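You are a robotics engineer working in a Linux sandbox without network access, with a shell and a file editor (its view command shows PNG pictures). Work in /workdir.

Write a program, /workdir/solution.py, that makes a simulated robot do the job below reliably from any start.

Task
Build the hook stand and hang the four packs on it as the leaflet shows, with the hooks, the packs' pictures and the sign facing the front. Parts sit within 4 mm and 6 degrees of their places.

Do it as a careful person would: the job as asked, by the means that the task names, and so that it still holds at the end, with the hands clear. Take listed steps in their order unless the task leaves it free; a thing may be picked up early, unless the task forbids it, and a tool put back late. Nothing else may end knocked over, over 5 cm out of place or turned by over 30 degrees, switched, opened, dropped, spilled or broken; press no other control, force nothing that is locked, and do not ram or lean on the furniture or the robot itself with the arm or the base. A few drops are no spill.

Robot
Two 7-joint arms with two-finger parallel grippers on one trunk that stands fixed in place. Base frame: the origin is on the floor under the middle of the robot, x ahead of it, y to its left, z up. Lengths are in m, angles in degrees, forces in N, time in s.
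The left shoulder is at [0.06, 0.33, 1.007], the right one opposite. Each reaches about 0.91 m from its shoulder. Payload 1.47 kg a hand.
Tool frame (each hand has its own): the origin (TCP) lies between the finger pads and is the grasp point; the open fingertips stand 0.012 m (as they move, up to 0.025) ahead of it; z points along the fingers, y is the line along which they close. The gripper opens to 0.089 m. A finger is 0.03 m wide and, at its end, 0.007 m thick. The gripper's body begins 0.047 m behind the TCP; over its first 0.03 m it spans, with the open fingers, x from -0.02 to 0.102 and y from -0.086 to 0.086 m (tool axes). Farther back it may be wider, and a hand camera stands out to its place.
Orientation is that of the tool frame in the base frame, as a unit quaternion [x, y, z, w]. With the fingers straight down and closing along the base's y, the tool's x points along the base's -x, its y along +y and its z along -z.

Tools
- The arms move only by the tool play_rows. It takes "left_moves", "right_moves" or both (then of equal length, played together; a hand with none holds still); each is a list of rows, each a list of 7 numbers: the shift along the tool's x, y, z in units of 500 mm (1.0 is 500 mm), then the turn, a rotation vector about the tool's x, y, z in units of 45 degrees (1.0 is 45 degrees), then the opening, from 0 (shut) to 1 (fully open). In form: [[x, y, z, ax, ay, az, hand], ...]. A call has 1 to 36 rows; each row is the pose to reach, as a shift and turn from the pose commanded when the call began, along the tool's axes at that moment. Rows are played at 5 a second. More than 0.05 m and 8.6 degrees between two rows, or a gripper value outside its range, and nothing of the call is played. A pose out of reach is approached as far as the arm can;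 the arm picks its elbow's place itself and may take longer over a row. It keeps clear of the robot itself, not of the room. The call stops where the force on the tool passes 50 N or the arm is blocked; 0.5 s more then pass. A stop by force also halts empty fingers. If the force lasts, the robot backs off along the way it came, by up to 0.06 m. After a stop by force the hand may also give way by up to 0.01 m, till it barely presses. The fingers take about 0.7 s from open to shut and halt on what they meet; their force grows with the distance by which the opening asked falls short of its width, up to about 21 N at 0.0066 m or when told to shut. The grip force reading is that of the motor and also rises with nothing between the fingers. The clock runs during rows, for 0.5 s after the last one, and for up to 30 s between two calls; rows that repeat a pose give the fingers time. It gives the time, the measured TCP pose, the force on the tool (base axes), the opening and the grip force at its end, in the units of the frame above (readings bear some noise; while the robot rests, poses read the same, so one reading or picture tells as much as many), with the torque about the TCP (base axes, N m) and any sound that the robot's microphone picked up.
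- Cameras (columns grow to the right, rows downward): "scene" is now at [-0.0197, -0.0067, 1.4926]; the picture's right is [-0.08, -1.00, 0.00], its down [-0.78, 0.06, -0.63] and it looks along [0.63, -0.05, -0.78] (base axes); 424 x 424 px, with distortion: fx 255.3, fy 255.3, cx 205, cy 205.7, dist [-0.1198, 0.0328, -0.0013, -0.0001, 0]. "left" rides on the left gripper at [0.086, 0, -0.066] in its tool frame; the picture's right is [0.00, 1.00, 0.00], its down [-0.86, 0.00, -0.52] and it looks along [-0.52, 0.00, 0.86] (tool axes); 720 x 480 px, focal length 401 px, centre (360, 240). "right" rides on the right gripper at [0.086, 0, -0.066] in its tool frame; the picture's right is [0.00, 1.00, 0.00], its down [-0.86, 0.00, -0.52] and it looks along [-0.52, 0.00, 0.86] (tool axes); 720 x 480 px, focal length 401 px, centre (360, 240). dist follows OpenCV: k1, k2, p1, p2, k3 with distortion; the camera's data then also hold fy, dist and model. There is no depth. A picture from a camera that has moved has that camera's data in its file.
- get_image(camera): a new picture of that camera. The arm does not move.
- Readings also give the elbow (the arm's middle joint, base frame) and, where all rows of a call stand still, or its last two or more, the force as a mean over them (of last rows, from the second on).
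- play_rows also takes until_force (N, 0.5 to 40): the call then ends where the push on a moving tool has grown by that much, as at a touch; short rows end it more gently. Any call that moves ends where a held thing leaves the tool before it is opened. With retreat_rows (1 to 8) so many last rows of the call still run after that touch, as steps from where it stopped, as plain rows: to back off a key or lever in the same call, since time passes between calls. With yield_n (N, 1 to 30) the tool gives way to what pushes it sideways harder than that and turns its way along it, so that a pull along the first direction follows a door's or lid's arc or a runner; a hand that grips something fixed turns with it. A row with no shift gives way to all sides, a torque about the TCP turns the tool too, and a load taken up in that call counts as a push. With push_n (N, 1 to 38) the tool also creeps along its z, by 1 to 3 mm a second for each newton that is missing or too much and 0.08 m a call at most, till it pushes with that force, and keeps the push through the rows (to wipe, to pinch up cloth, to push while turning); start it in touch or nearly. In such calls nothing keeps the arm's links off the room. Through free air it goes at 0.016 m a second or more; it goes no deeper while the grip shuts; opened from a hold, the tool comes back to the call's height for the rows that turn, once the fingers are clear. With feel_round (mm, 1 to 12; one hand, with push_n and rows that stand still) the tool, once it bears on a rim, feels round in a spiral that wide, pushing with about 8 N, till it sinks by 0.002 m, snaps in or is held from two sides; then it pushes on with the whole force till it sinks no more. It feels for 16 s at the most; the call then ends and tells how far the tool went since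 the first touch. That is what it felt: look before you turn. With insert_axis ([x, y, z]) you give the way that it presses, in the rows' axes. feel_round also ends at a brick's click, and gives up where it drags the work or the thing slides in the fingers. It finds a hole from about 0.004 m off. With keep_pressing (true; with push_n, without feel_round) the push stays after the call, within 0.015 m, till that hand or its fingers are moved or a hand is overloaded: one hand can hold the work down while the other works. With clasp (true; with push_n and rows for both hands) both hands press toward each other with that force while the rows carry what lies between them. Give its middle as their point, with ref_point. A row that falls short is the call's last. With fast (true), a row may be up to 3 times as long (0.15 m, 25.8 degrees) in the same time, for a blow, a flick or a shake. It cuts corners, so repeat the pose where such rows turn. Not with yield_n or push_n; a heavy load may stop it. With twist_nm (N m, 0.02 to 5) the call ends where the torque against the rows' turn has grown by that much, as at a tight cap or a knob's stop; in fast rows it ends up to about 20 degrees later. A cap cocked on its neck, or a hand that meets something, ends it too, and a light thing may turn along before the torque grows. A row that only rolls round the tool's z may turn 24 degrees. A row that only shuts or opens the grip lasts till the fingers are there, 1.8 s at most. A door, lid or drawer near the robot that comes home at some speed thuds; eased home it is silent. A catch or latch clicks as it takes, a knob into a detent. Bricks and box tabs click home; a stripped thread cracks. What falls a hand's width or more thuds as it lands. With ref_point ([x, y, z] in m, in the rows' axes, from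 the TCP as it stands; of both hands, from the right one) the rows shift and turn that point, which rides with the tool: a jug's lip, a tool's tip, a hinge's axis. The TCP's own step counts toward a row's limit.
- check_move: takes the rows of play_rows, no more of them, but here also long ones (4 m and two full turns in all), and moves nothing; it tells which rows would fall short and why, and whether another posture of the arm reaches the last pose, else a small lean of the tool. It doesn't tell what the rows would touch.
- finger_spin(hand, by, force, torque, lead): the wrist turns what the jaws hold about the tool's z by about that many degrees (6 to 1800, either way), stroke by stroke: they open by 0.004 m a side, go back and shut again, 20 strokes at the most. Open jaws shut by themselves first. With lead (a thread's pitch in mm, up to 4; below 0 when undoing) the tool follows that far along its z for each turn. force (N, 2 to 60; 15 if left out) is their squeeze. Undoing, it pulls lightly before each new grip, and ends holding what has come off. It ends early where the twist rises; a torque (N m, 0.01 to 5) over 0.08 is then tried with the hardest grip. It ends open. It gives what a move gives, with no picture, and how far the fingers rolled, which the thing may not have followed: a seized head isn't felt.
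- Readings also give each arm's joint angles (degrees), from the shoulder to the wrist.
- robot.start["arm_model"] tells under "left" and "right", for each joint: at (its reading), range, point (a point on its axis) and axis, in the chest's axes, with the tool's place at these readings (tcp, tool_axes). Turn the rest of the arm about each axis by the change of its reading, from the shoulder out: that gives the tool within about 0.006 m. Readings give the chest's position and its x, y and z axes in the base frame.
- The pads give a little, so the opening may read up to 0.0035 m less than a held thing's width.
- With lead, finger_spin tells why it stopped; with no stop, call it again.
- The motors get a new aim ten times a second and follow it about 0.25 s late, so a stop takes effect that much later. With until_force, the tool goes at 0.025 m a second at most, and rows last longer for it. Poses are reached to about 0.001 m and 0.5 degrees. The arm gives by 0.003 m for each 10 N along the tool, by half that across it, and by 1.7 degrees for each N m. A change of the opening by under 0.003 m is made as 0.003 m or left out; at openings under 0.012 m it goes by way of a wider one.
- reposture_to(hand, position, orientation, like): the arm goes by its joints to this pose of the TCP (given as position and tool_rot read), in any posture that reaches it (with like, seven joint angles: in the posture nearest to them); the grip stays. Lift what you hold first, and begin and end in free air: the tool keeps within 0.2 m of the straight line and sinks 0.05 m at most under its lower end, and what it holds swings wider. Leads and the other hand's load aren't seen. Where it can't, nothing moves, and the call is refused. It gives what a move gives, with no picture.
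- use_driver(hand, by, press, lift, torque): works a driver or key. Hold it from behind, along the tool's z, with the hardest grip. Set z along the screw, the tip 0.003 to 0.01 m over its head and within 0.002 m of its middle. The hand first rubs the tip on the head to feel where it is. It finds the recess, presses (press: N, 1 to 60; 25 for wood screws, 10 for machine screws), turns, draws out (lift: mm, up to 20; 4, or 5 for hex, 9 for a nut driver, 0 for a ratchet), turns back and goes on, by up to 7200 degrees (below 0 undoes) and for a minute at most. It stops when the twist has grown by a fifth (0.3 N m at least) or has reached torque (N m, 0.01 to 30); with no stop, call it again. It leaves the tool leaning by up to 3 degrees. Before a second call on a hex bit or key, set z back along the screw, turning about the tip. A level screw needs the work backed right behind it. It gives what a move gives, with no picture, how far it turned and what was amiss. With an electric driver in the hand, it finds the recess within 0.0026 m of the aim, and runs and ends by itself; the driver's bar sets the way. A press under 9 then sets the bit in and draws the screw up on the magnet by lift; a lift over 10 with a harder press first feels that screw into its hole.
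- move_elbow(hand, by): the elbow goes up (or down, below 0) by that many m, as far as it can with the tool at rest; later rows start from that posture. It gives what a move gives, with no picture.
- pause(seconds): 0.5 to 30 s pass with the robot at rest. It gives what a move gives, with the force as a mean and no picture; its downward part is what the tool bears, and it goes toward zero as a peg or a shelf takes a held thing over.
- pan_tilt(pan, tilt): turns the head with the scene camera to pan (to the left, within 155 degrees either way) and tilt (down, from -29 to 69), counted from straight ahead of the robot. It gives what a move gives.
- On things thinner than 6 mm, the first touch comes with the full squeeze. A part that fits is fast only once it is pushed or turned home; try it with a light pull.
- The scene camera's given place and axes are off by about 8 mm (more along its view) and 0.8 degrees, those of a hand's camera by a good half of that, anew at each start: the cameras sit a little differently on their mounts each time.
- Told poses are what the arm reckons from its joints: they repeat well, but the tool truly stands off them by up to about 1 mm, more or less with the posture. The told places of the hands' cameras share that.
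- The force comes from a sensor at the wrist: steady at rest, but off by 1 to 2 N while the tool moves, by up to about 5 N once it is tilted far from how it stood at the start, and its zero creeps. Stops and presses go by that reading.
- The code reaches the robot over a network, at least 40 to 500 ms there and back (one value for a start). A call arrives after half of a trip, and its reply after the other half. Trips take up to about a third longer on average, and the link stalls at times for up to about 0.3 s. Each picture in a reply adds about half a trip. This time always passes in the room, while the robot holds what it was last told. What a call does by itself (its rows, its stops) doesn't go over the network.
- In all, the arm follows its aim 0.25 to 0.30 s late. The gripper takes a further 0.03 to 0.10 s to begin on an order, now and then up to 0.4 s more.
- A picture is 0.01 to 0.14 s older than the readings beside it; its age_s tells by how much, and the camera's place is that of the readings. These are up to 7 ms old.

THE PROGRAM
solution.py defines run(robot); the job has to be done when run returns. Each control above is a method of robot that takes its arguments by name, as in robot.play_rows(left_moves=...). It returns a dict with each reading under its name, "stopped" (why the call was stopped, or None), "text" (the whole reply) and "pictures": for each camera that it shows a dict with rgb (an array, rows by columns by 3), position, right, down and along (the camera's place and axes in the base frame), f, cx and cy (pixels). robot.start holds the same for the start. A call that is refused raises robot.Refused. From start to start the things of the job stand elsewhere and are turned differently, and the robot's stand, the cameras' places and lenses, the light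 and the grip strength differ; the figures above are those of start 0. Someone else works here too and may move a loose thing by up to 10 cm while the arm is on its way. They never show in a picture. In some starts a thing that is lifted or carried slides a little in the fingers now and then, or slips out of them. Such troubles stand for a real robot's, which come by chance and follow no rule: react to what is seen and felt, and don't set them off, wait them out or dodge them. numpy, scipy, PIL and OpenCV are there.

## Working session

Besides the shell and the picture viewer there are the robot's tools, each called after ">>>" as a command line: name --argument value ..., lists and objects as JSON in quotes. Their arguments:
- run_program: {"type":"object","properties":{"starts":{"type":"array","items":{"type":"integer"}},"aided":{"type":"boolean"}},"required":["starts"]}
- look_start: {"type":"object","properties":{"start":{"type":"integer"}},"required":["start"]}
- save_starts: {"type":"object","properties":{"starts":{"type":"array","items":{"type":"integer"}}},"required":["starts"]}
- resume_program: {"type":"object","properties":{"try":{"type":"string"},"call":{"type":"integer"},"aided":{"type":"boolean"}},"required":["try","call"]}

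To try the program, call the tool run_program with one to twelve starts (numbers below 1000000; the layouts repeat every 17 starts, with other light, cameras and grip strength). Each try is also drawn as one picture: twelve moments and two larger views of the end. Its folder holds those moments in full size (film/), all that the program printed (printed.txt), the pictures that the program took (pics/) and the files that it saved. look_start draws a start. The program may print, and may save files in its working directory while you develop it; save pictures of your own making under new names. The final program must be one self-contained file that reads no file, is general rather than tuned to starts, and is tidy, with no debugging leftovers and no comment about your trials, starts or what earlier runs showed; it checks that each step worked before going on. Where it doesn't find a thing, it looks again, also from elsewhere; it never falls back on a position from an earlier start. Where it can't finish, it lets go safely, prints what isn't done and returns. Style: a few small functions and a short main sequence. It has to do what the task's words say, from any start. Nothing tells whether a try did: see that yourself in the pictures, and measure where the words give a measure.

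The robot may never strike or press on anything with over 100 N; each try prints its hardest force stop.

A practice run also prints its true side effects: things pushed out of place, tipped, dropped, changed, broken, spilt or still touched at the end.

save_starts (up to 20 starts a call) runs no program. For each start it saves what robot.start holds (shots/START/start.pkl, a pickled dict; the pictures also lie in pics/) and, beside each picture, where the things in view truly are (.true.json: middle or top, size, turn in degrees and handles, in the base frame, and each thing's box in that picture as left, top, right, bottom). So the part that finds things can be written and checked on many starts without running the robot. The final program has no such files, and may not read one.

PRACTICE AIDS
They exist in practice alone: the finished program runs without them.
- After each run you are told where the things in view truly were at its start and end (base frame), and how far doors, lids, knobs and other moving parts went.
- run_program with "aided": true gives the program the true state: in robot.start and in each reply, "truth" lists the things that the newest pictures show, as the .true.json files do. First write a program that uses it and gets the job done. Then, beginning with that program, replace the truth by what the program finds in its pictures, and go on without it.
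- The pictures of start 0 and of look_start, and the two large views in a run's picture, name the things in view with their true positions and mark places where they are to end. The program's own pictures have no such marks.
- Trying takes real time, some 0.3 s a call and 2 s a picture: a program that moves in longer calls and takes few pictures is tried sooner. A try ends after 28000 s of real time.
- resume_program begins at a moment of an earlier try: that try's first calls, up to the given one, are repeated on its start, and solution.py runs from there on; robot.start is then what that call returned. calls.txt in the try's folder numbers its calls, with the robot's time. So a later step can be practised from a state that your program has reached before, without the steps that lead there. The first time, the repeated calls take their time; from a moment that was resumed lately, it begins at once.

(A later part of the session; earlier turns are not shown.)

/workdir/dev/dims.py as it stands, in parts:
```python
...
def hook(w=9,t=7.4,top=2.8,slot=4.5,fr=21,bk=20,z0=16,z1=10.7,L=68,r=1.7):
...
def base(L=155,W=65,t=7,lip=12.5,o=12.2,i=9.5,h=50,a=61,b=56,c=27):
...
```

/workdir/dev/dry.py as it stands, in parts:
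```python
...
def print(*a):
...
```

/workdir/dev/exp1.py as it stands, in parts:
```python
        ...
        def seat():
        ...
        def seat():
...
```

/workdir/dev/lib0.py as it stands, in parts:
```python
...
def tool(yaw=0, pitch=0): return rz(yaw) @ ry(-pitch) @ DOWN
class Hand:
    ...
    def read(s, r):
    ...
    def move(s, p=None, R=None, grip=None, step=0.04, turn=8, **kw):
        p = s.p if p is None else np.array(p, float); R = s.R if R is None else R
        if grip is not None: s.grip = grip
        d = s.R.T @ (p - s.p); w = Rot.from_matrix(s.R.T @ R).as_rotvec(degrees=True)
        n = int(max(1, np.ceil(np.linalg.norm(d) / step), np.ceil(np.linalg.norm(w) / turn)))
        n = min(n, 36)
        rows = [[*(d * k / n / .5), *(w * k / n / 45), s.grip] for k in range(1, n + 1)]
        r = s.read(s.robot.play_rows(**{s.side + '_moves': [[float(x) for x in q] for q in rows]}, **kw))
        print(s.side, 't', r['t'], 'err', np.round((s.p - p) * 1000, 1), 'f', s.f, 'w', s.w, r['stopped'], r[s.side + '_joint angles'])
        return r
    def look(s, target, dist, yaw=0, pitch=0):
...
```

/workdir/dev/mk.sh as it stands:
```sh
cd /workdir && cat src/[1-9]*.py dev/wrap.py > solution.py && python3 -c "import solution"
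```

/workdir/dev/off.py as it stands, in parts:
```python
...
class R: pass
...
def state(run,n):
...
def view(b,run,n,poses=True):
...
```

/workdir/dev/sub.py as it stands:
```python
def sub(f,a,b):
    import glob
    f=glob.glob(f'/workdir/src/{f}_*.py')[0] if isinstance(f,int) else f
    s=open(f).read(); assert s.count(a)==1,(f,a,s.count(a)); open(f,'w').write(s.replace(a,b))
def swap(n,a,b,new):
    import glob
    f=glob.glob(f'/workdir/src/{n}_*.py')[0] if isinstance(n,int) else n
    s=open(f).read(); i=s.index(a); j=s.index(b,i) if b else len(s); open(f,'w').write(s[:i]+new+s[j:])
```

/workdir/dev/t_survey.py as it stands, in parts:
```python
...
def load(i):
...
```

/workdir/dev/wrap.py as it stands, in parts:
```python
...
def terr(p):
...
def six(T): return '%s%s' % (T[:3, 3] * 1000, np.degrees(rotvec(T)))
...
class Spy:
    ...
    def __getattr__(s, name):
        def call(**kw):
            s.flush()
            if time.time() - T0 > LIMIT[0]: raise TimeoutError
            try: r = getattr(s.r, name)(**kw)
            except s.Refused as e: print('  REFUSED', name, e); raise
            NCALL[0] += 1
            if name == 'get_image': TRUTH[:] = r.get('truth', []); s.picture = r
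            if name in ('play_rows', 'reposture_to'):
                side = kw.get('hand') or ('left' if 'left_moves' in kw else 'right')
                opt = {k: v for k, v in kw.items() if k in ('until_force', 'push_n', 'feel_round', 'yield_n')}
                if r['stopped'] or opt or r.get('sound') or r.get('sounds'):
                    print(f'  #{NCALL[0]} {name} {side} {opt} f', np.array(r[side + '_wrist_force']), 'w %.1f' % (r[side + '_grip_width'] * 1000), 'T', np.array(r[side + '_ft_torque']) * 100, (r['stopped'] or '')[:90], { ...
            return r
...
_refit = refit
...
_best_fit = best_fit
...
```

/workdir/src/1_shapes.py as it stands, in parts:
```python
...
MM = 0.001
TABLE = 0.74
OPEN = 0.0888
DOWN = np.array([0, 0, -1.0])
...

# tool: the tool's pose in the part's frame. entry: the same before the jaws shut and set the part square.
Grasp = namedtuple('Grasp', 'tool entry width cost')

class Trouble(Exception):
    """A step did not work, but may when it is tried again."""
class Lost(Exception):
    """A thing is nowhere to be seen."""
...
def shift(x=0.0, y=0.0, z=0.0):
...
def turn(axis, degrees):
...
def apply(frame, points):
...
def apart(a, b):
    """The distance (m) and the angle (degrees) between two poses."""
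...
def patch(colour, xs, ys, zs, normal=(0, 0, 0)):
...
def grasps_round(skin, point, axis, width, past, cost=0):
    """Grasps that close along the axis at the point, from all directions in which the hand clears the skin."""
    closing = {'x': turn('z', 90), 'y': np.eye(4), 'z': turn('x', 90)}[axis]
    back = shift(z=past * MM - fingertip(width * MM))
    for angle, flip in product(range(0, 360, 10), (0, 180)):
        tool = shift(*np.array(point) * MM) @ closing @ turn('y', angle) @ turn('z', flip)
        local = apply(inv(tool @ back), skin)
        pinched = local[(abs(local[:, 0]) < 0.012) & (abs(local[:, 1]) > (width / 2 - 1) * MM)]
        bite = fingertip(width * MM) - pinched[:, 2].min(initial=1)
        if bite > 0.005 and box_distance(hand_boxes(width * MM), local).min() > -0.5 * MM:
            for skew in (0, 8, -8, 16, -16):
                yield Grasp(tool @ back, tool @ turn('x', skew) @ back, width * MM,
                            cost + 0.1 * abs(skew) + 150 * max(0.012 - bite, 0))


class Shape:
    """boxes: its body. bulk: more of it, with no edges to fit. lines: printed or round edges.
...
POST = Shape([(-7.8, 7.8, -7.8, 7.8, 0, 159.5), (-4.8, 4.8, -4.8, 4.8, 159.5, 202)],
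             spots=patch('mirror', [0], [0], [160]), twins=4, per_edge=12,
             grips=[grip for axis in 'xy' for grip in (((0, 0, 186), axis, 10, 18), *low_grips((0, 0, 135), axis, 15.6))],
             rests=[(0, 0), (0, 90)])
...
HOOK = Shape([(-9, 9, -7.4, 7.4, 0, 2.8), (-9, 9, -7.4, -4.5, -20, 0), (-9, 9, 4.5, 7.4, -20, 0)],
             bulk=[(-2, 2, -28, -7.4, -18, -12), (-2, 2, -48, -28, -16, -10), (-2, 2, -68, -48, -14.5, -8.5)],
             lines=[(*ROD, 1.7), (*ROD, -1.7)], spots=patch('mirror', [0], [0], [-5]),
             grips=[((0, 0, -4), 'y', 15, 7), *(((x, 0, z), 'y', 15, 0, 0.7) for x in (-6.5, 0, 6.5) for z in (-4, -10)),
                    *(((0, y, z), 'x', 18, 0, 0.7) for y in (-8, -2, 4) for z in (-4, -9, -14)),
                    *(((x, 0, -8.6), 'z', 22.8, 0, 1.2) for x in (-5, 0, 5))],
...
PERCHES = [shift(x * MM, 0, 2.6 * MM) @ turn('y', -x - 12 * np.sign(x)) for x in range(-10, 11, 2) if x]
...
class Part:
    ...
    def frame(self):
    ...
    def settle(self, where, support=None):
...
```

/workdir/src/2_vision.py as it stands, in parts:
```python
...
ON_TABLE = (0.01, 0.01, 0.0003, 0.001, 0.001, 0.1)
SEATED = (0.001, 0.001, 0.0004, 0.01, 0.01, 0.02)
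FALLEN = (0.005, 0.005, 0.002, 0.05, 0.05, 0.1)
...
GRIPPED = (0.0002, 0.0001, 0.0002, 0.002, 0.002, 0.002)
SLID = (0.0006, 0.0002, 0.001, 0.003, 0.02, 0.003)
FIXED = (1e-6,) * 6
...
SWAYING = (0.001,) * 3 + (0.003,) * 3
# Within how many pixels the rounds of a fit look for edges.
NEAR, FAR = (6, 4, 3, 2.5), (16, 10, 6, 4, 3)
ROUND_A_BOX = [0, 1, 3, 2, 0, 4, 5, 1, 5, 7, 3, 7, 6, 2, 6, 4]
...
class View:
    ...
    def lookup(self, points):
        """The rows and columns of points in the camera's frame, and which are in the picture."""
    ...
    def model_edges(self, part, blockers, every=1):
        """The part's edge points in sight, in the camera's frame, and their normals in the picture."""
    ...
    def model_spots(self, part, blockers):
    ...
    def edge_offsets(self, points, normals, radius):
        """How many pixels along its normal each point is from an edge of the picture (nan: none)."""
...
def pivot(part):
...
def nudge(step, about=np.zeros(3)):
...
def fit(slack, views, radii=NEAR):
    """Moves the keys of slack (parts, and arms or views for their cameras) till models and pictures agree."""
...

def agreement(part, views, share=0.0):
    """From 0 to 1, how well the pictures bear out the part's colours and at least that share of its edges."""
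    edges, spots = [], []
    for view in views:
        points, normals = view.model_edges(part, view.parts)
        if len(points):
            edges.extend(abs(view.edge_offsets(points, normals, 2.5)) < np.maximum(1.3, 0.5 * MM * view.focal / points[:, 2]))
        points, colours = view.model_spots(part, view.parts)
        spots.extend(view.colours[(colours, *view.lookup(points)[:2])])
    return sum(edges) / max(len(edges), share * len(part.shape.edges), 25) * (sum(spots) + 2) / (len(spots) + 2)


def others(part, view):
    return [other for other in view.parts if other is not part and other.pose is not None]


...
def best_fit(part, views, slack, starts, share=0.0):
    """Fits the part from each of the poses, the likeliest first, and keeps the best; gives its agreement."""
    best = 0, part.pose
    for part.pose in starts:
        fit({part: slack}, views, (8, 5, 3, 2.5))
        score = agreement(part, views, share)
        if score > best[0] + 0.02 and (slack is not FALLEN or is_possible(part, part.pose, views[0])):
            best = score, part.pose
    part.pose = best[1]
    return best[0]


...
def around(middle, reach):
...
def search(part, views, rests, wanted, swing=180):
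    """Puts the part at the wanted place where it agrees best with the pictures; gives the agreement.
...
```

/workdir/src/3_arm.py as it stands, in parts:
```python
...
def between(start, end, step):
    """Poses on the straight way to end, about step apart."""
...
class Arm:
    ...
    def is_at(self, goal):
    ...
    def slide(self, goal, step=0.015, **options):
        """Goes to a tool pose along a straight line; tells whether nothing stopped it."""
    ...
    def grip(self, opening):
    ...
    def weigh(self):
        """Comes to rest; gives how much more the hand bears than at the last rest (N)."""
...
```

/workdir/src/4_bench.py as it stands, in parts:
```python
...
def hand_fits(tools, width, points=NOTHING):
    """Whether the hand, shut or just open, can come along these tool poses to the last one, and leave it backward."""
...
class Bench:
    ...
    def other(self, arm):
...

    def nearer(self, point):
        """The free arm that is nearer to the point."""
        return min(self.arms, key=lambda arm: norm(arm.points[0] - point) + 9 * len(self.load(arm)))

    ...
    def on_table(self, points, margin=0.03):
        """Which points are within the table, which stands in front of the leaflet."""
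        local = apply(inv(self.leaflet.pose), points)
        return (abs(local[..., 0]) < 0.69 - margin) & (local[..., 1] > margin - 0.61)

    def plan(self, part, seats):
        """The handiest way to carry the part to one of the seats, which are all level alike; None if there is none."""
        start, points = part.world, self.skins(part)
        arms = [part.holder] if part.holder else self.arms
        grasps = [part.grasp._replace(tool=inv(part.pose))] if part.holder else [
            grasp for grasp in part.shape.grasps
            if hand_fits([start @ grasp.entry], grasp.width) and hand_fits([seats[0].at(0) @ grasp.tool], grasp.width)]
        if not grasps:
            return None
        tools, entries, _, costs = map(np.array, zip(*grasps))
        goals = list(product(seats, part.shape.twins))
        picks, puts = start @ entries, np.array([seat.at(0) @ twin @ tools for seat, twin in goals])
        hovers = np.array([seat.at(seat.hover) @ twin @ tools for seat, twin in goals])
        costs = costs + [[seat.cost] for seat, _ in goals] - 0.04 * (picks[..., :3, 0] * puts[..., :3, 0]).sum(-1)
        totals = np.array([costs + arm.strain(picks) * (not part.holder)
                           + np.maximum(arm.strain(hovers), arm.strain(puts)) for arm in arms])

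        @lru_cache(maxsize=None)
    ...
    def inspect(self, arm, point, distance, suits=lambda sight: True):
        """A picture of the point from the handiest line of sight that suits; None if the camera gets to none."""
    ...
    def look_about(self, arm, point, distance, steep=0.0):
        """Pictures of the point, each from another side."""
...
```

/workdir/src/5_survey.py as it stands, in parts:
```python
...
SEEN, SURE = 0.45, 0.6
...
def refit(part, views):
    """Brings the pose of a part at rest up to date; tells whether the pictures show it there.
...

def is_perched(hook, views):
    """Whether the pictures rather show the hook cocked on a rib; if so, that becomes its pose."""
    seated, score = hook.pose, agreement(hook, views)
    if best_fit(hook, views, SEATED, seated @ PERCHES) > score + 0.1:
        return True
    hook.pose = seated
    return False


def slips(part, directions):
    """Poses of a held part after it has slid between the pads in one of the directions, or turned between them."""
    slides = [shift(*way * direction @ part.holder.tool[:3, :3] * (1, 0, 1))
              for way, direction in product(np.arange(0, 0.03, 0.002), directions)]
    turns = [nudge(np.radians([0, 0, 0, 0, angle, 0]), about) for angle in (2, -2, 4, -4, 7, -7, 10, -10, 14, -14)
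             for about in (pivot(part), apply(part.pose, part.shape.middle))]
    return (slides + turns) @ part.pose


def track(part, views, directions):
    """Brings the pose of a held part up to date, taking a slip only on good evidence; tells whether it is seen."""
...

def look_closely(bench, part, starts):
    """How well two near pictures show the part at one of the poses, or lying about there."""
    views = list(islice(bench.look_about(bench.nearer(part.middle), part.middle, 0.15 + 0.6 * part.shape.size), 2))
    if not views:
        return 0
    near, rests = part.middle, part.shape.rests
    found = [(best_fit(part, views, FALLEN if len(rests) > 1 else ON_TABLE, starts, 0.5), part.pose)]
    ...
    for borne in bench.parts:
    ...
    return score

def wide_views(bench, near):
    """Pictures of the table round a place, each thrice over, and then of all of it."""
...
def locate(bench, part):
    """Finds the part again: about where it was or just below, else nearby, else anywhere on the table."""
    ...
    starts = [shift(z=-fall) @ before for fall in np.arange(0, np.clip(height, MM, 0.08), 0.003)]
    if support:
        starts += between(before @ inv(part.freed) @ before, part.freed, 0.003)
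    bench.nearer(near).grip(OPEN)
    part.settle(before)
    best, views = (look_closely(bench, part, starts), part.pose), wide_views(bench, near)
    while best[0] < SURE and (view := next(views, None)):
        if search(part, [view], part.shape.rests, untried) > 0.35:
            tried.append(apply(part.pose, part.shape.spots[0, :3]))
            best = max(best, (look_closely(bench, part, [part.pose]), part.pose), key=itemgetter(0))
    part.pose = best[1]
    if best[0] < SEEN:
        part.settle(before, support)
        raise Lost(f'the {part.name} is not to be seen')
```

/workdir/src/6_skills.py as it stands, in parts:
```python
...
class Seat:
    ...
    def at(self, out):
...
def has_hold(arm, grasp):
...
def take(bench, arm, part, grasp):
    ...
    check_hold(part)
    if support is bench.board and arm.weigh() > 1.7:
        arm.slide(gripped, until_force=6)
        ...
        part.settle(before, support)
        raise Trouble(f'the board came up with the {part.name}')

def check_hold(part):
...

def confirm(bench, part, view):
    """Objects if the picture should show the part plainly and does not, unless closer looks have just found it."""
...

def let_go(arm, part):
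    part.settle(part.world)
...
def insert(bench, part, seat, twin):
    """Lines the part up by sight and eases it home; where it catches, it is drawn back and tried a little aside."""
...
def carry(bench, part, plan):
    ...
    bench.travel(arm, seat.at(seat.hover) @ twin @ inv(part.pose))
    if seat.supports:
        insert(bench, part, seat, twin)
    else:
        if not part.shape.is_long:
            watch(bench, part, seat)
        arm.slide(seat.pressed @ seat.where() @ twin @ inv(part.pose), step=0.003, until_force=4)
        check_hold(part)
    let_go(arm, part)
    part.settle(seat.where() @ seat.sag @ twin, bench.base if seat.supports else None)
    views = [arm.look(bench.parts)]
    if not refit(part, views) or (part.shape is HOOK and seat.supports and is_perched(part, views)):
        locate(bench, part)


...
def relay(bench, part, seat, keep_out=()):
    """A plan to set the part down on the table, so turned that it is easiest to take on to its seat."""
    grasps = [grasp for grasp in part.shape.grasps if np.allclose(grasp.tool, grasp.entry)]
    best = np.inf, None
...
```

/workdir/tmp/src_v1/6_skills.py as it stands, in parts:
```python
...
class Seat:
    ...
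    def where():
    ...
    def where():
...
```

```bash
cd /workdir; pgrep -af python | head; nproc; uptime; ls -la tmp/cf.py tmp/o1 tmp/o2; cat tmp/o1 tmp/o2 | cut -c1-400; sed -n '182,187p' runs/025_start22/printed.txt | sed 's/play_rows //; s/until_force/uf/; s/  */ /g' | cut -c1-150
```

```text
2
 16:48:27 up 38 min,  0 users,  load average: 0.13, 2.08, 2.13
-rw-r--r-- 1 agent agent 1766 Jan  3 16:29 tmp/cf.py
-rw-r--r-- 1 agent agent    0 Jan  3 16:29 tmp/o1
-rw-r--r-- 1 agent agent    0 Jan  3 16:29 tmp/o2
#336 PLAN hook 1 left w 15 at [ 3.1 0. 13.7] tilt 9 cam [-1. 0. 0.2] cost 0.8 cpu 118
 v340 fit hook 1 moved [ 0.2 0.3 -0. ][ 0. 0. -0.] agree 0.73 err [ 0.3 -0. -0.3] yaw 0.3 tilt 2.3/2 
 #342 left {'uf': 5} f [0.4 0.5 0. ] w 28.9 T [-5. 4. -1.] 
 #344 left {'uf': 10} f [ 1.1 -0.1 -2. ] w 15.1 T [-8. 17. -5.] 
 v349 fit base moved [0.2 0.3 0. ][-0. -0. 0.] agree 0.67 err [-0.8 0. 1. ] yaw -0.4 tilt 0.0/0 
 v349 fit cross bar moved [-1.2 0. -0.1][-0.1 0.4 -0. ] agree 0.84 err [-0.3 -0.4 1.3] yaw -0.4 tilt 0.7/0 
```

```bash
cd /workdir; cat > tmp/cf.py <<'E'
import sys; sys.path.insert(0,'dev')
from off import *
import collections
rng=np.random.default_rng(0); R=collections.defaultdict(list); b=None; t0=time.time()
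def pooled(b,v):
    hits=[]
    for p in b.parts:
        if b.base in (p,p.support):
            P,N=v.model_edges(p,v.parts)
            if len(P): hits.append(abs(v.edge_offsets(P,N,2.5))<np.maximum(1.3,.5*MM*v.focal/P[:,2]))
    h=np.concatenate(hits) if hits else np.zeros(0)
    return h.mean() if len(h)>80 else np.nan
for f in sorted(glob.glob('runs/'+sys.argv[1]+'/printed.txt')):
    run=f.split('/')[1]+'/'; seen=set()
    for m in re.finditer(r'  v(\d+) fit base moved.*agree (\S+) err \[(.*?)\].*\n(.*\n.*)',open(f).read()):
        if time.time()-t0>330: break
        n=int(m.group(1)); held=re.search(r'(track|best) (\w+ \w+)',m.group(4))
        key=held.group(2) if held else n
        if key in seen and float(m.group(2))>.5: continue
        seen.add(key); e=np.abs(np.array(m.group(3).split(),float)).max()
        if b is None: b,v=state(run,n)
        v=view(b,run,n)
        if not any(p.holder for p in b.parts): continue
        P0=b.base.pose; ok=S._refit(b.base,[v]); a=agreement(b.base,[v]); q=pooled(b,v)
        R['moved' if e>8 else 'still'].append((a,q,run,n))
        if e<8:
            d=rng.uniform(.04,.1); t=rng.uniform(0,6.3); b.base.pose=shift(d*np.cos(t),d*np.sin(t))@P0@turn('z',rng.normal(0,2)); S._refit(b.base,[v]); R['fake'].append((agreement(b.base,[v]),pooled(b,v),run,n))
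for k,v in R.items():
    A=np.array([x[:2] for x in v]); print(k,len(v),'nan',np.isnan(A[:,1]).sum()); print(np.round(100*np.nanpercentile(A,[0,1,5,10,25,50,75,90,95,99,100],axis=0).T).astype(int))
    if k=='still': print([(round(100*x[0]),round(100*x[1]),x[2][:11],x[3]) for x in sorted((x for x in v if x[1]==x[1]),key=lambda x:x[1])[:8]])
E
export OMP_NUM_THREADS=1 OPENBLAS_NUM_THREADS=1; (timeout 450 python3 tmp/cf.py '025*' > tmp/o1 2>&1 & timeout 450 python3 tmp/cf.py '02[24]*' > tmp/o2 2>&1; wait); cat tmp/o1 tmp/o2
```

```text
still 118 nan 4
[[ 0  0 36 44 69 81 88 92 94 96 97]
 [46 59 63 67 75 81 87 90 92 96 97]]
[(32, 46, '025_start35', 411), (37, 59, '025_start22', 373), (43, 62, '025_start22', 585), (81, 62, '025_start44', 327), (65, 63, '025_start22', 476), (41, 63, '025_start22', 588), (72, 64, '025_start35', 404), (80, 64, '025_start24', 246)]
fake 118 nan 1
[[ 0  0  0  1  1  3  6 10 12 18 18]
 [ 1  1  2  3  4  8 13 19 21 28 30]]
still 151 nan 4
[[ 0  0 26 41 48 77 86 92 93 96 98]
 [23 27 40 42 53 78 86 91 92 96 98]]
[(14, 23, '022_start29', 568), (19, 26, '022_start29', 506), (23, 28, '022_start29', 598), (15, 30, '022_start29', 376), (28, 34, '022_start29', 434), (31, 38, '022_start29', 405), (41, 39, '022_start29', 476), (37, 40, '022_start29', 543)]
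fake 151 nan 6
[[ 0  0  0  1  2  4  8 13 14 26 30]
 [ 0  1  3  4  7 11 17 21 23 35 37]]
```

```bash
cd /workdir; cp -r src tmp/src_v5; cat > tmp/e.py <<'E'
import sys; sys.path.insert(0,'dev')
from sub import *
swap(2,"def agreement(","def others(",'''def edge_hits(part, view):
    """For each of the part's edge points in sight, whether the picture has an edge there."""
    points, normals = view.model_edges(part, view.parts)
    if not len(points):
        return []
    return list(abs(view.edge_offsets(points, normals, 2.5)) < np.maximum(1.3, 0.5 * MM * view.focal / points[:, 2]))


def agreement(part, views, share=0.0):
    """From 0 to 1, how well the pictures bear out the part's colours and at least that share of its edges."""
    edges, spots = [], []
    for view in views:
        edges += edge_hits(part, view)
        points, colours = view.model_spots(part, view.parts)
        spots.extend(view.colours[(colours, *view.lookup(points)[:2])])
    return sum(edges) / max(len(edges), share * len(part.shape.edges), 25) * (sum(spots) + 2) / (len(spots) + 2)


def aligned(view, known):
    """The view, with its camera's pose corrected by the known parts."""
    fit({view: SWAYING, **dict.fromkeys(known, FIXED)}, [view], MEDIUM)
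    return view


''')
sub(2,"NEAR, FAR = (6, 4, 3, 2.5), (16, 10, 6, 4, 3)","NEAR, MEDIUM, FAR = (6, 4, 3, 2.5), (8, 5, 3, 2.5), (16, 10, 6, 4, 3)")
sub(2,"fit({part: slack}, views, (8, 5, 3, 2.5))","fit({part: slack}, views, MEDIUM)")
sub(4,"""    def nearer(self""",'''    def stand(self):
        """The base and what it bears."""
        return [part for part in self.parts if self.base in (part, part.support)]

    def nearer(self''')
sub(4,"(local[..., 1] > margin - 0.61)","(abs(local[..., 1] + 0.255) < 0.355 - margin)")
sub(4,"""            grasp for grasp in part.shape.grasps
            if hand_fits(""","""            grasp for grasp in part.shape.grasps if (grasp.is_square or not part.support)
            and hand_fits(""")
sub(1,"""# tool: the tool's pose in the part's frame. entry: the same before the jaws shut and set the part square.
Grasp = namedtuple('Grasp', 'tool entry width cost')""","""# tool: the tool's pose in the part's frame. entry: the same before the jaws shut and set a loose part square.
Grasp = namedtuple('Grasp', 'tool entry width cost is_square')""")
sub(1,"cost + 0.1 * abs(skew) + 150 * max(0.012 - bite, 0))","cost + 0.1 * abs(skew) + 150 * max(0.012 - bite, 0), not skew)")
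sub(4,"tools, entries, _, costs = map","tools, entries, _, costs, _ = map")
sub(6,"if np.allclose(grasp.tool, grasp.entry)]","if grasp.is_square]")
sub(6,"if support is bench.board and arm.weigh() > 1.7:","if support and part.shape is HOOK and arm.weigh() > 1.3:")
sub(6,"f'the board came up with the {part.name}'","f'the {part.name} sticks on its rail'")
swap(6,"def confirm(","def let_go(",'''def confirm(bench, view):
    """Objects if the picture should show the stand plainly and does not, unless closer looks have just found it."""
    hits = [hit for part in bench.stand() for hit in edge_hits(part, view)]
    if not bench.just_located and len(hits) > 80 and np.mean(hits) < 0.4:
        raise Trouble('the stand is not where it was')


def side_view(bench, part, seat):
    """A picture of the held part and the stand by the other hand's camera, in a list; empty if there is none."""
    arm, closing = bench.other(part.holder), part.holder.tool[:3, 1]
    view = None if arm.is_at(arm.rest) else arm.look(bench.parts)
    for distance in (0.34, 0.42, 0.5):
        view = view or bench.inspect(arm, apply(seat.at(seat.depth), part.shape.middle), distance,
                                     lambda sight: abs(sight @ closing) > 0.5)
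    return [aligned(view, bench.stand())] if view else []


def watch(bench, part, seat, pushed=False):
    """Sees where the seat is and how the part sits in the fingers, where a push may also have shifted it."""
    own = [part.holder.look(bench.parts)]
    check_hold(part)
    for support in seat.supports:
        refit(support, own)
    side = side_view(bench, part, seat) if part.shape.is_long and seat.supports else []
    for view in own + side if seat.supports and not pushed else ():
        confirm(bench, view)
    return track(part, side + own * (part.shape is POST) or own, [DOWN] + [seat.where()[:3, :3] @ seat.axis] * pushed)


''')
sub(6,"""    if seat.supports:
        insert(bench, part, seat, twin)
    else:""","""    if seat.supports:
        try:
            insert(bench, part, seat, twin)
        except Trouble:
            if has_hold(arm, grasp):
                arm.slide(seat.at(seat.hover) @ twin @ inv(part.pose), until_force=10)
            raise
    else:""")
sub(6,"""    if not refit(part, views) or (part.shape is HOOK and seat.supports and is_perched(part, views)):
        locate(bench, part)
""","""    if not refit(part, views):
        locate(bench, part)
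    elif part.shape is HOOK and seat.supports:
        check_perch(bench, part, views)
""")
swap(5,"def is_perched(","def slips(","")
swap(5,"def look_closely(","def wide_views(",'''def close_views(bench, part):
    """Two near pictures of the part, from different sides."""
    views = islice(bench.look_about(bench.nearer(part.middle), part.middle, 0.15 + 0.6 * part.shape.size), 2)
    return [aligned(view, [other for other in others(part, view) if not other.holder and other.support is not part])
            for view in views]


def check_perch(bench, hook, views):
    """Sees whether the hook has landed on a rib, with more pictures unless the given ones rule it out."""
    seated = hook.pose
    in_doubt = agreement(hook, views) < best_fit(hook, views, SEATED, seated @ PERCHES) + 0.05
    hook.pose = seated
    if in_doubt:
        best_fit(hook, views + close_views(bench, hook), SEATED, [seated, *seated @ PERCHES])


def look_closely(bench, part, starts):
    """How well near pictures show the part at one of the poses, or lying about there."""
    views = close_views(bench, part)
    if not views:
        return 0
    near, rests = part.middle, part.shape.rests
    found = [(best_fit(part, views, FALLEN if len(rests) > 1 else ON_TABLE, starts, 0.5), part.pose)]
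    if found[0][0] < 0.8 and near[2] < TABLE + 0.12:
        found.append((search(part, views[::-1], rests, around(near, 0.03 + part.shape.size / 2)), part.pose))
    score, part.pose = max(found, key=itemgetter(0))
    for borne in bench.parts:
        if borne.support is part and score > SEEN:
            refit(borne, views)
    return score


''')
swap(5,"    if support:\n        starts +=",None,'''    if support:
        starts += between(before @ inv(part.freed) @ before, part.freed, 0.003)
    if support and part.shape is HOOK:
        starts += list(before @ PERCHES)
    for arm in bench.arms:
        if not bench.load(arm):
            arm.grip(OPEN)
    part.settle(before)
    best = look_closely(bench, part, starts), part.pose
    views = islice(wide_views(bench, near), 2 if best[0] > SEEN else None)
    while best[0] < SURE and (view := next(views, None)):
        if search(part, [view], part.shape.rests, untried) > 0.35:
            tried.append(apply(part.pose, part.shape.spots[0, :3]))
            if (score := look_closely(bench, part, [part.pose])) > best[0] + 0.05:
                best = score, part.pose
    part.pose = best[1]
    if best[0] < SEEN:
        part.settle(before, support)
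        raise Lost(f'the {part.name} is not to be seen')
''')
E
python3 tmp/e.py; sh dev/mk.sh; cat > tmp/p3.py <<'E'
import sys; sys.path.insert(0,'dev')
from off import *
run='025_start45/'; b,v=state(run,310); h=b.hooks[3]; S._refit(h,[v]); seated=h.pose
V=[view(b,run,n,False) for n in (315,318)]
for u in V: aligned(u,[o for o in others(h,u) if not o.holder]); print(six(u.mount), agreement(h,[u]))
for st in ([seated],seated@PERCHES,[seated,*seated@PERCHES]): print(S._best_fit(h,[v]+V,SEATED,st),terr(h))
h.pose=seated; h.settle(h.world); print(S._best_fit(h,V,FALLEN,[h.pose],.5),terr(h))
E
timeout 200 python3 tmp/p3.py
```

```text
[-2.   1.5 -0.7][ 0.2  0.2 -0.1] 0.3597122302158273
[1.1 2.5 0.3][ 0.1 -0.2  0.1] 0.39705882352941174
0.7780487804878049 err [0.5 0.7 1. ] yaw 0.3 tilt 1.8/2
0.5377574370709383 err [0.  2.8 2.3] yaw 0.7 tilt 13.9/2
0.7780487804878049 err [0.5 0.7 1. ] yaw 0.3 tilt 1.8/2
0.8014184397163121 err [0.3 0.8 0.7] yaw 0.2 tilt 2.5/2
```

```bash
cd /workdir; cat > tmp/h6.py <<'E'
import sys; sys.path.insert(0,'/workdir/dev')
from off import *
import collections
def new(part, views, directions, m1=0.02, m2=0.1):
    before = part.pose
    share = 0.8 * sum(len(view.model_edges(part, view.parts)[0]) for view in views) / len(part.shape.edges)
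    best = S._best_fit(part, views, GRIPPED, [before]), part.pose
    if best[0] < 0.85:
        score = S._best_fit(part, views, SLID, [before], share)
        best = (score, part.pose if score > best[0] + m1 else best[1]) if score > best[0] else best
        part.pose = best[1]
    while best[0] < 0.85 and (score := S._best_fit(part, views, SLID, slips(part, directions), share)) > best[0] + m2:
        best = score, part.pose
    part.pose = best[1] if best[0] > SEEN else before
    return best[0] > SEEN
R=collections.defaultdict(list); b=None; t0=time.time(); rng=np.random.default_rng(0)
for d in sorted(glob.glob(f'/workdir/runs/{sys.argv[1]}')):
    run=d.split('/')[-1]+'/'; log=open(d+'/printed.txt').read()
    for block in log.split('PLAN ')[1:]:
        ev=re.findall(r'v(\d+) track (hook \d|\w+ pack) moved \[(.*?)\]\[(.*?)\].*err \[(.*?)\] yaw \S+ tilt (\S+)/(\S+)',block)
        if not ev or time.time()-t0>420 or sys.argv[2] not in ev[0][1]: continue
        if np.abs(np.array((ev[0][2]+' '+ev[0][3]).split(),float)).max()>1.5: print('real?',run,ev[0]); continue
        n0,nm=int(ev[0][0]),ev[0][1]
        if b is None: b,v=state(run,n0)
        v=view(b,run,n0); p=[p for p in b.parts if p.name==nm][0]; p0=p.pose
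        for e in ev:
            v=view(b,run,int(e[0])); down=DOWN@v.tool[:3,:3]*(1,0,1)
            cases=[('none',np.eye(4)),('small',shift(rng.normal(0,.6*MM),rng.normal(0,.2*MM),rng.normal(0,.5*MM)))]
            if e is ev[0]: cases+=[('slide',shift(*-rng.uniform(.003,.012)*down)),('turn',nudge(np.radians([0,0,0,0,rng.choice([-1,1])*rng.uniform(3,8),0]),pivot(p)))]
            for case,T in cases:
                for name,f in (('old',S._track),('new',new),('new.1',lambda *a:new(*a,m1=.1))):
                    p.pose=T@p0; f(p,[v],[DOWN]); dm=norm(apply(p.pose,p.shape.middle)-apply(p0,p.shape.middle))*1000
                    R[case,name].append((dm,apart(p.pose,p0)[1]))
for k,v in sorted(R.items()):
    A=np.array(v); print(k,len(A),'mm',np.percentile(A[:,0],[50,90,100]),'deg',np.percentile(A[:,1],[50,90,100]),'bad',((A[:,0]>2.5)|(A[:,1]>3)).sum())
E
export OMP_NUM_THREADS=1 OPENBLAS_NUM_THREADS=1; (timeout 520 python3 tmp/h6.py '025*' hook > tmp/o1 2>&1 & timeout 520 python3 tmp/h6.py '025*' pack > tmp/o2 2>&1; wait); cat tmp/o1 tmp/o2 | cut -c1-200
```

```text
real? 025_start22/ ('271', 'hook 3', ' 0.8  0.3 -1.1', ' 0.1  6.2 -0. ', '-0.8  0.8 -1.1', '6.2', '1')
real? 025_start24/ ('246', 'hook 1', '-0.   0.1  0.1', ' 0.1  4.6 -0.1', '0.9 2.2 0.1', '4.7', '0')
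real? 025_start24/ ('272', 'hook 2', '-0.1  0.1 -0.2', ' 0.1  4.5 -0.1', ' 1.1  1.7 -0.1', '4.9', '0')
real? 025_start35/ ('252', 'hook 2', ' 0.3  0.1 -2.2', '-0.  -1.6  0. ', '-0.   0.4 -2. ', '1.6', '1')
real? 025_start35/ ('279', 'hook 3', ' 0.5  0.  -2. ', '-0.  -1.3  0. ', ' 0.7  0.8 -1.8', '1.4', '0')
real? 025_start35/ ('304', 'hook 4', '-0.3  0.1 -0.3', ' 0.1  3.  -0. ', '-0.2  1.3 -0.4', '3.2', '0')
real? 025_start36/ ('211', 'hook 2', ' 0.5  0.  -1.1', ' 0.1  5.2 -0.1', ' 0.3 -0.7 -0.6', '5.2', '0')
real? 025_start36/ ('265', 'hook 1', ' 0.3  0.1 -4.6', '-0.  -1.2  0. ', '-0.5 -1.3 -1.2', '1.4', '1')
real? 025_start44/ ('197', 'hook 3', ' 0.2  0.1 -1.9', ' 0.   0.6 -0. ', '-0.6  0.5  0.2', '0.7', '1')
real? 025_start44/ ('222', 'hook 4', ' 0.2  0.2 -2.8', ' 0.  -1.2  0. ', '-0.2  0.5  0.2', '1.3', '0')
real? 025_start45/ ('220', 'hook 1', '-0.2  0.1 -0.2', ' 0.  -2.4 -0. ', '-0.4  0.2 -0.8', '2.6', '0')
real? 025_start50/ ('242', 'hook 3', '-0.2  0.2 -0.3', ' 0.1  4.6 -0. ', '-1.  1.  1.', '4.8', '1')
('none', 'new') 96 mm [0.3 0.7 2.7] deg [0.1 1.  3.9] bad 3
('none', 'new.1') 96 mm [0.2 0.6 2.7] deg [0.  0.2 3.9] bad 3
('none', 'old') 96 mm [0.2 0.7 7. ] deg [0.  0.7 3.9] bad 8
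('slide', 'new') 32 mm [1.  2.5 6.3] deg [0.7 1.5 2.1] bad 3
('slide', 'new.1') 32 mm [1.  2.6 6.3] deg [0.9 1.5 2.1] bad 4
('slide', 'old') 32 mm [0.9 2.6 6.3] deg [0.9 1.5 2.1] bad 4
('small', 'new') 96 mm [0.7 1.5 2.5] deg [0.1 1.7 4.5] bad 7
('small', 'new.1') 96 mm [0.6 1.5 2.1] deg [0.1 1.6 5.8] bad 6
('small', 'old') 96 mm [0.7 1.5 2.2] deg [0.1 3.8 9.8] bad 20
('turn', 'new') 32 mm [1.  1.6 2.6] deg [4.7 6.3 7.6] bad 26
('turn', 'new.1') 32 mm [1.  1.6 2.3] deg [4.7 6.9 7.6] bad 27
('turn', 'old') 32 mm [0.9 1.4 2.3] deg [4.2 5.8 7.2] bad 22
real? 025_start34/ ('81', 'yellow pack', ' -0.3  -0.6 -10.5', '0.2 0.1 0. ', '-0.8  0.4 -0.2', '0.4', '0')
real? 025_start34/ ('406', 'green pack', '-0.   0.5 -2.9', '0. 0. 0.', ' 0.3  0.2 -0.4', '0.0', '0')
real? 025_start35/ ('404', 'green pack', '-0.1  2.3 -4.5', '1.9 0.  0.1', '-1.  -0.5 -0.1', '1.8', '2')
real? 025_start36/ ('318', 'yellow pack', ' 0.  -1.2 -2. ', '-1.3 -0.   0. ', '0.7 0.3 0.3', '1.5', '1')
real? 025_start38/ ('380', 'green pack', '-0.1 -1.6 -1.1', ' 0.2 -0.  -0. ', ' 1.5 -0.8 -1.8', '0.2', '0')
real? 025_start40/ ('334', 'red pack', '-0.  -2.7 -0.4', '-1.7  0.   0. ', ' 1.4 -1.6  0.2', '1.8', '0')
real? 025_start44/ ('301', 'red pack', '-0.1 -3.7 -0.7', '-1.9  0.1  0. ', ' 1.  -0.5 -0.6', '2.1', '0')
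real? 025_start50/ ('395', 'red pack', '-0.4 -2.5  2.4', '-1.2  0.3  0. ', '-0.2 -0.3 -0.2', '1.2', '1')
('none', 'new') 104 mm [0.4 1.3 3.2] deg [0.1 0.3 1.2] bad 1
('none', 'new.1') 104 mm [0.4 0.8 3.2] deg [0.1 0.1 1.2] bad 1
('none', 'old') 104 mm [0.4 0.8 3.1] deg [0.1 0.2 4.8] bad 2
('slide', 'new') 37 mm [0.9 1.9 2.5] deg [0.3 0.4 0.6] bad 0
('slide', 'new.1') 37 mm [0.9 1.9 2.5] deg [0.3 0.5 0.6] bad 0
('slide', 'old') 37 mm [1.  1.9 2.5] deg [0.3 0.5 0.6] bad 0
('small', 'new') 104 mm [0.6 1.5 3.2] deg [0.1 0.6 1.9] bad 1
('small', 'new.1') 104 mm [0.6 1.4 3.2] deg [0.1 0.5 1.9] bad 1
('small', 'old') 104 mm [0.6 1.6 3.1] deg [0.1 0.5 1.7] bad 1
('turn', 'new') 37 mm [0.9 1.8 2.7] deg [0.3 1.2 2.6] bad 1
('turn', 'new.1') 37 mm [0.9 1.8 2.7] deg [0.3 1.2 2.6] bad 1
('turn', 'old') 37 mm [0.9 1.6 2.7] deg [0.2 0.8 2.3] bad 1
```

```bash
cd /workdir; cat > tmp/e.py <<'E'
import sys; sys.path.insert(0,'dev')
from sub import *
sub(5,"""    while best[0] < 0.85 and""","""    if best[0] < 0.85:
        best = max(best, (best_fit(part, views, SLID, [before], share), part.pose), key=itemgetter(0))
    while best[0] < 0.85 and""")
E
python3 tmp/e.py; sh dev/mk.sh; cat > tmp/m1.py <<'E'
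import sys; sys.path.insert(0,'/workdir/dev')
from off import *
import copy
def shape(q):
    rod=np.array([(0,-7.5,q['z0']),(0,-68,q['z1'])])
    return Shape([(-q['x'],q['x'],-q['yo'],q['yo'],0,q['top']),(-q['x'],q['x'],-q['yo'],-q['yi'],-q['leg'],0),(-q['x'],q['x'],q['yi'],q['yo'],-q['leg2'],0)],
      bulk=[(-2,2,-28,-7.4,-18,-12)],lines=[(*rod,q['r']),(*rod,-q['r'])],spots=patch('mirror',[0],[0],[-5]))
CASES=[]; b0=None
for d in sorted(glob.glob('/workdir/runs/025*')):
    run=d.split('/')[-1]+'/'; log=open(d+'/printed.txt').read()
    for block in log.split('PLAN ')[1:][::1]:
        ev=re.findall(r'v(\d+) (?:track|fit) (hook \d) moved',block)
        if not block.startswith('hook') or len(ev)<5 or ev[0][1] not in('hook 1','hook 3'): continue
        for n,nm in (ev[0],ev[1],ev[-1]):
            if b0 is None: b0,_=state(run,int(n))
            b=copy.copy(b0); b.arms=tuple(copy.copy(a) for a in b0.arms); b.parts=[copy.copy(p) for p in b0.parts]
            v=view(b,run,int(n)); p=[p for p in b.parts if p.name==nm][0]; v.parts=[q for q in b.parts if q.name in(nm,'cross bar','board')]
            CASES.append([p,v,p.pose])
print(len(CASES),flush=True)
def score(q,keep=False):
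    s=shape(q); out=[]
    for c in CASES:
        p,v,T=c; p.shape=s; p.pose=T; fit({p:(.001,.001,.001,.01,.01,.01)},[v],(6,4,3,2.5) if keep else (3,2.5))
        if keep: c[2]=p.pose
        P,N=v.model_edges(p,v.parts); o=np.nan_to_num(v.edge_offsets(P,N,3),nan=9); out.append(np.exp(-(o/1.2)**2).mean())
    return np.mean(out)
q=dict(x=9,yo=7.4,yi=4.5,top=2.8,leg=20,leg2=20,z0=-16,z1=-10.7,r=1.7); t0=time.time()
for step in (.6,.3,.3,.15):
    score(q,True); best=score(q)
    for k in q:
        for sg in (1,-1):
            while time.time()-t0<450:
                r={**q,k:round(q[k]+sg*step*(.5 if k in('r','yo','yi') else 1),2)}; s=score(r)
                if s>best+.001: best,q=s,r
                else: break
    print('%.3f'%best,q,flush=True)
E
export OMP_NUM_THREADS=1 OPENBLAS_NUM_THREADS=1; timeout 550 python3 tmp/m1.py
```

```text
66
0.748 {'x': 9, 'yo': 7.4, 'yi': 4.5, 'top': 2.8, 'leg': 20, 'leg2': 20, 'z0': -17.2, 'z1': -11.3, 'r': 2.0}
0.772 {'x': 9, 'yo': 7.25, 'yi': 4.5, 'top': 2.8, 'leg': 20, 'leg2': 20, 'z0': -17.2, 'z1': -11.6, 'r': 2.0}
0.776 {'x': 9, 'yo': 7.25, 'yi': 4.5, 'top': 2.8, 'leg': 20, 'leg2': 20, 'z0': -17.2, 'z1': -11.6, 'r': 2.0}
0.779 {'x': 9, 'yo': 7.33, 'yi': 4.5, 'top': 2.8, 'leg': 20, 'leg2': 20, 'z0': -17.2, 'z1': -11.6, 'r': 2.0}
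```

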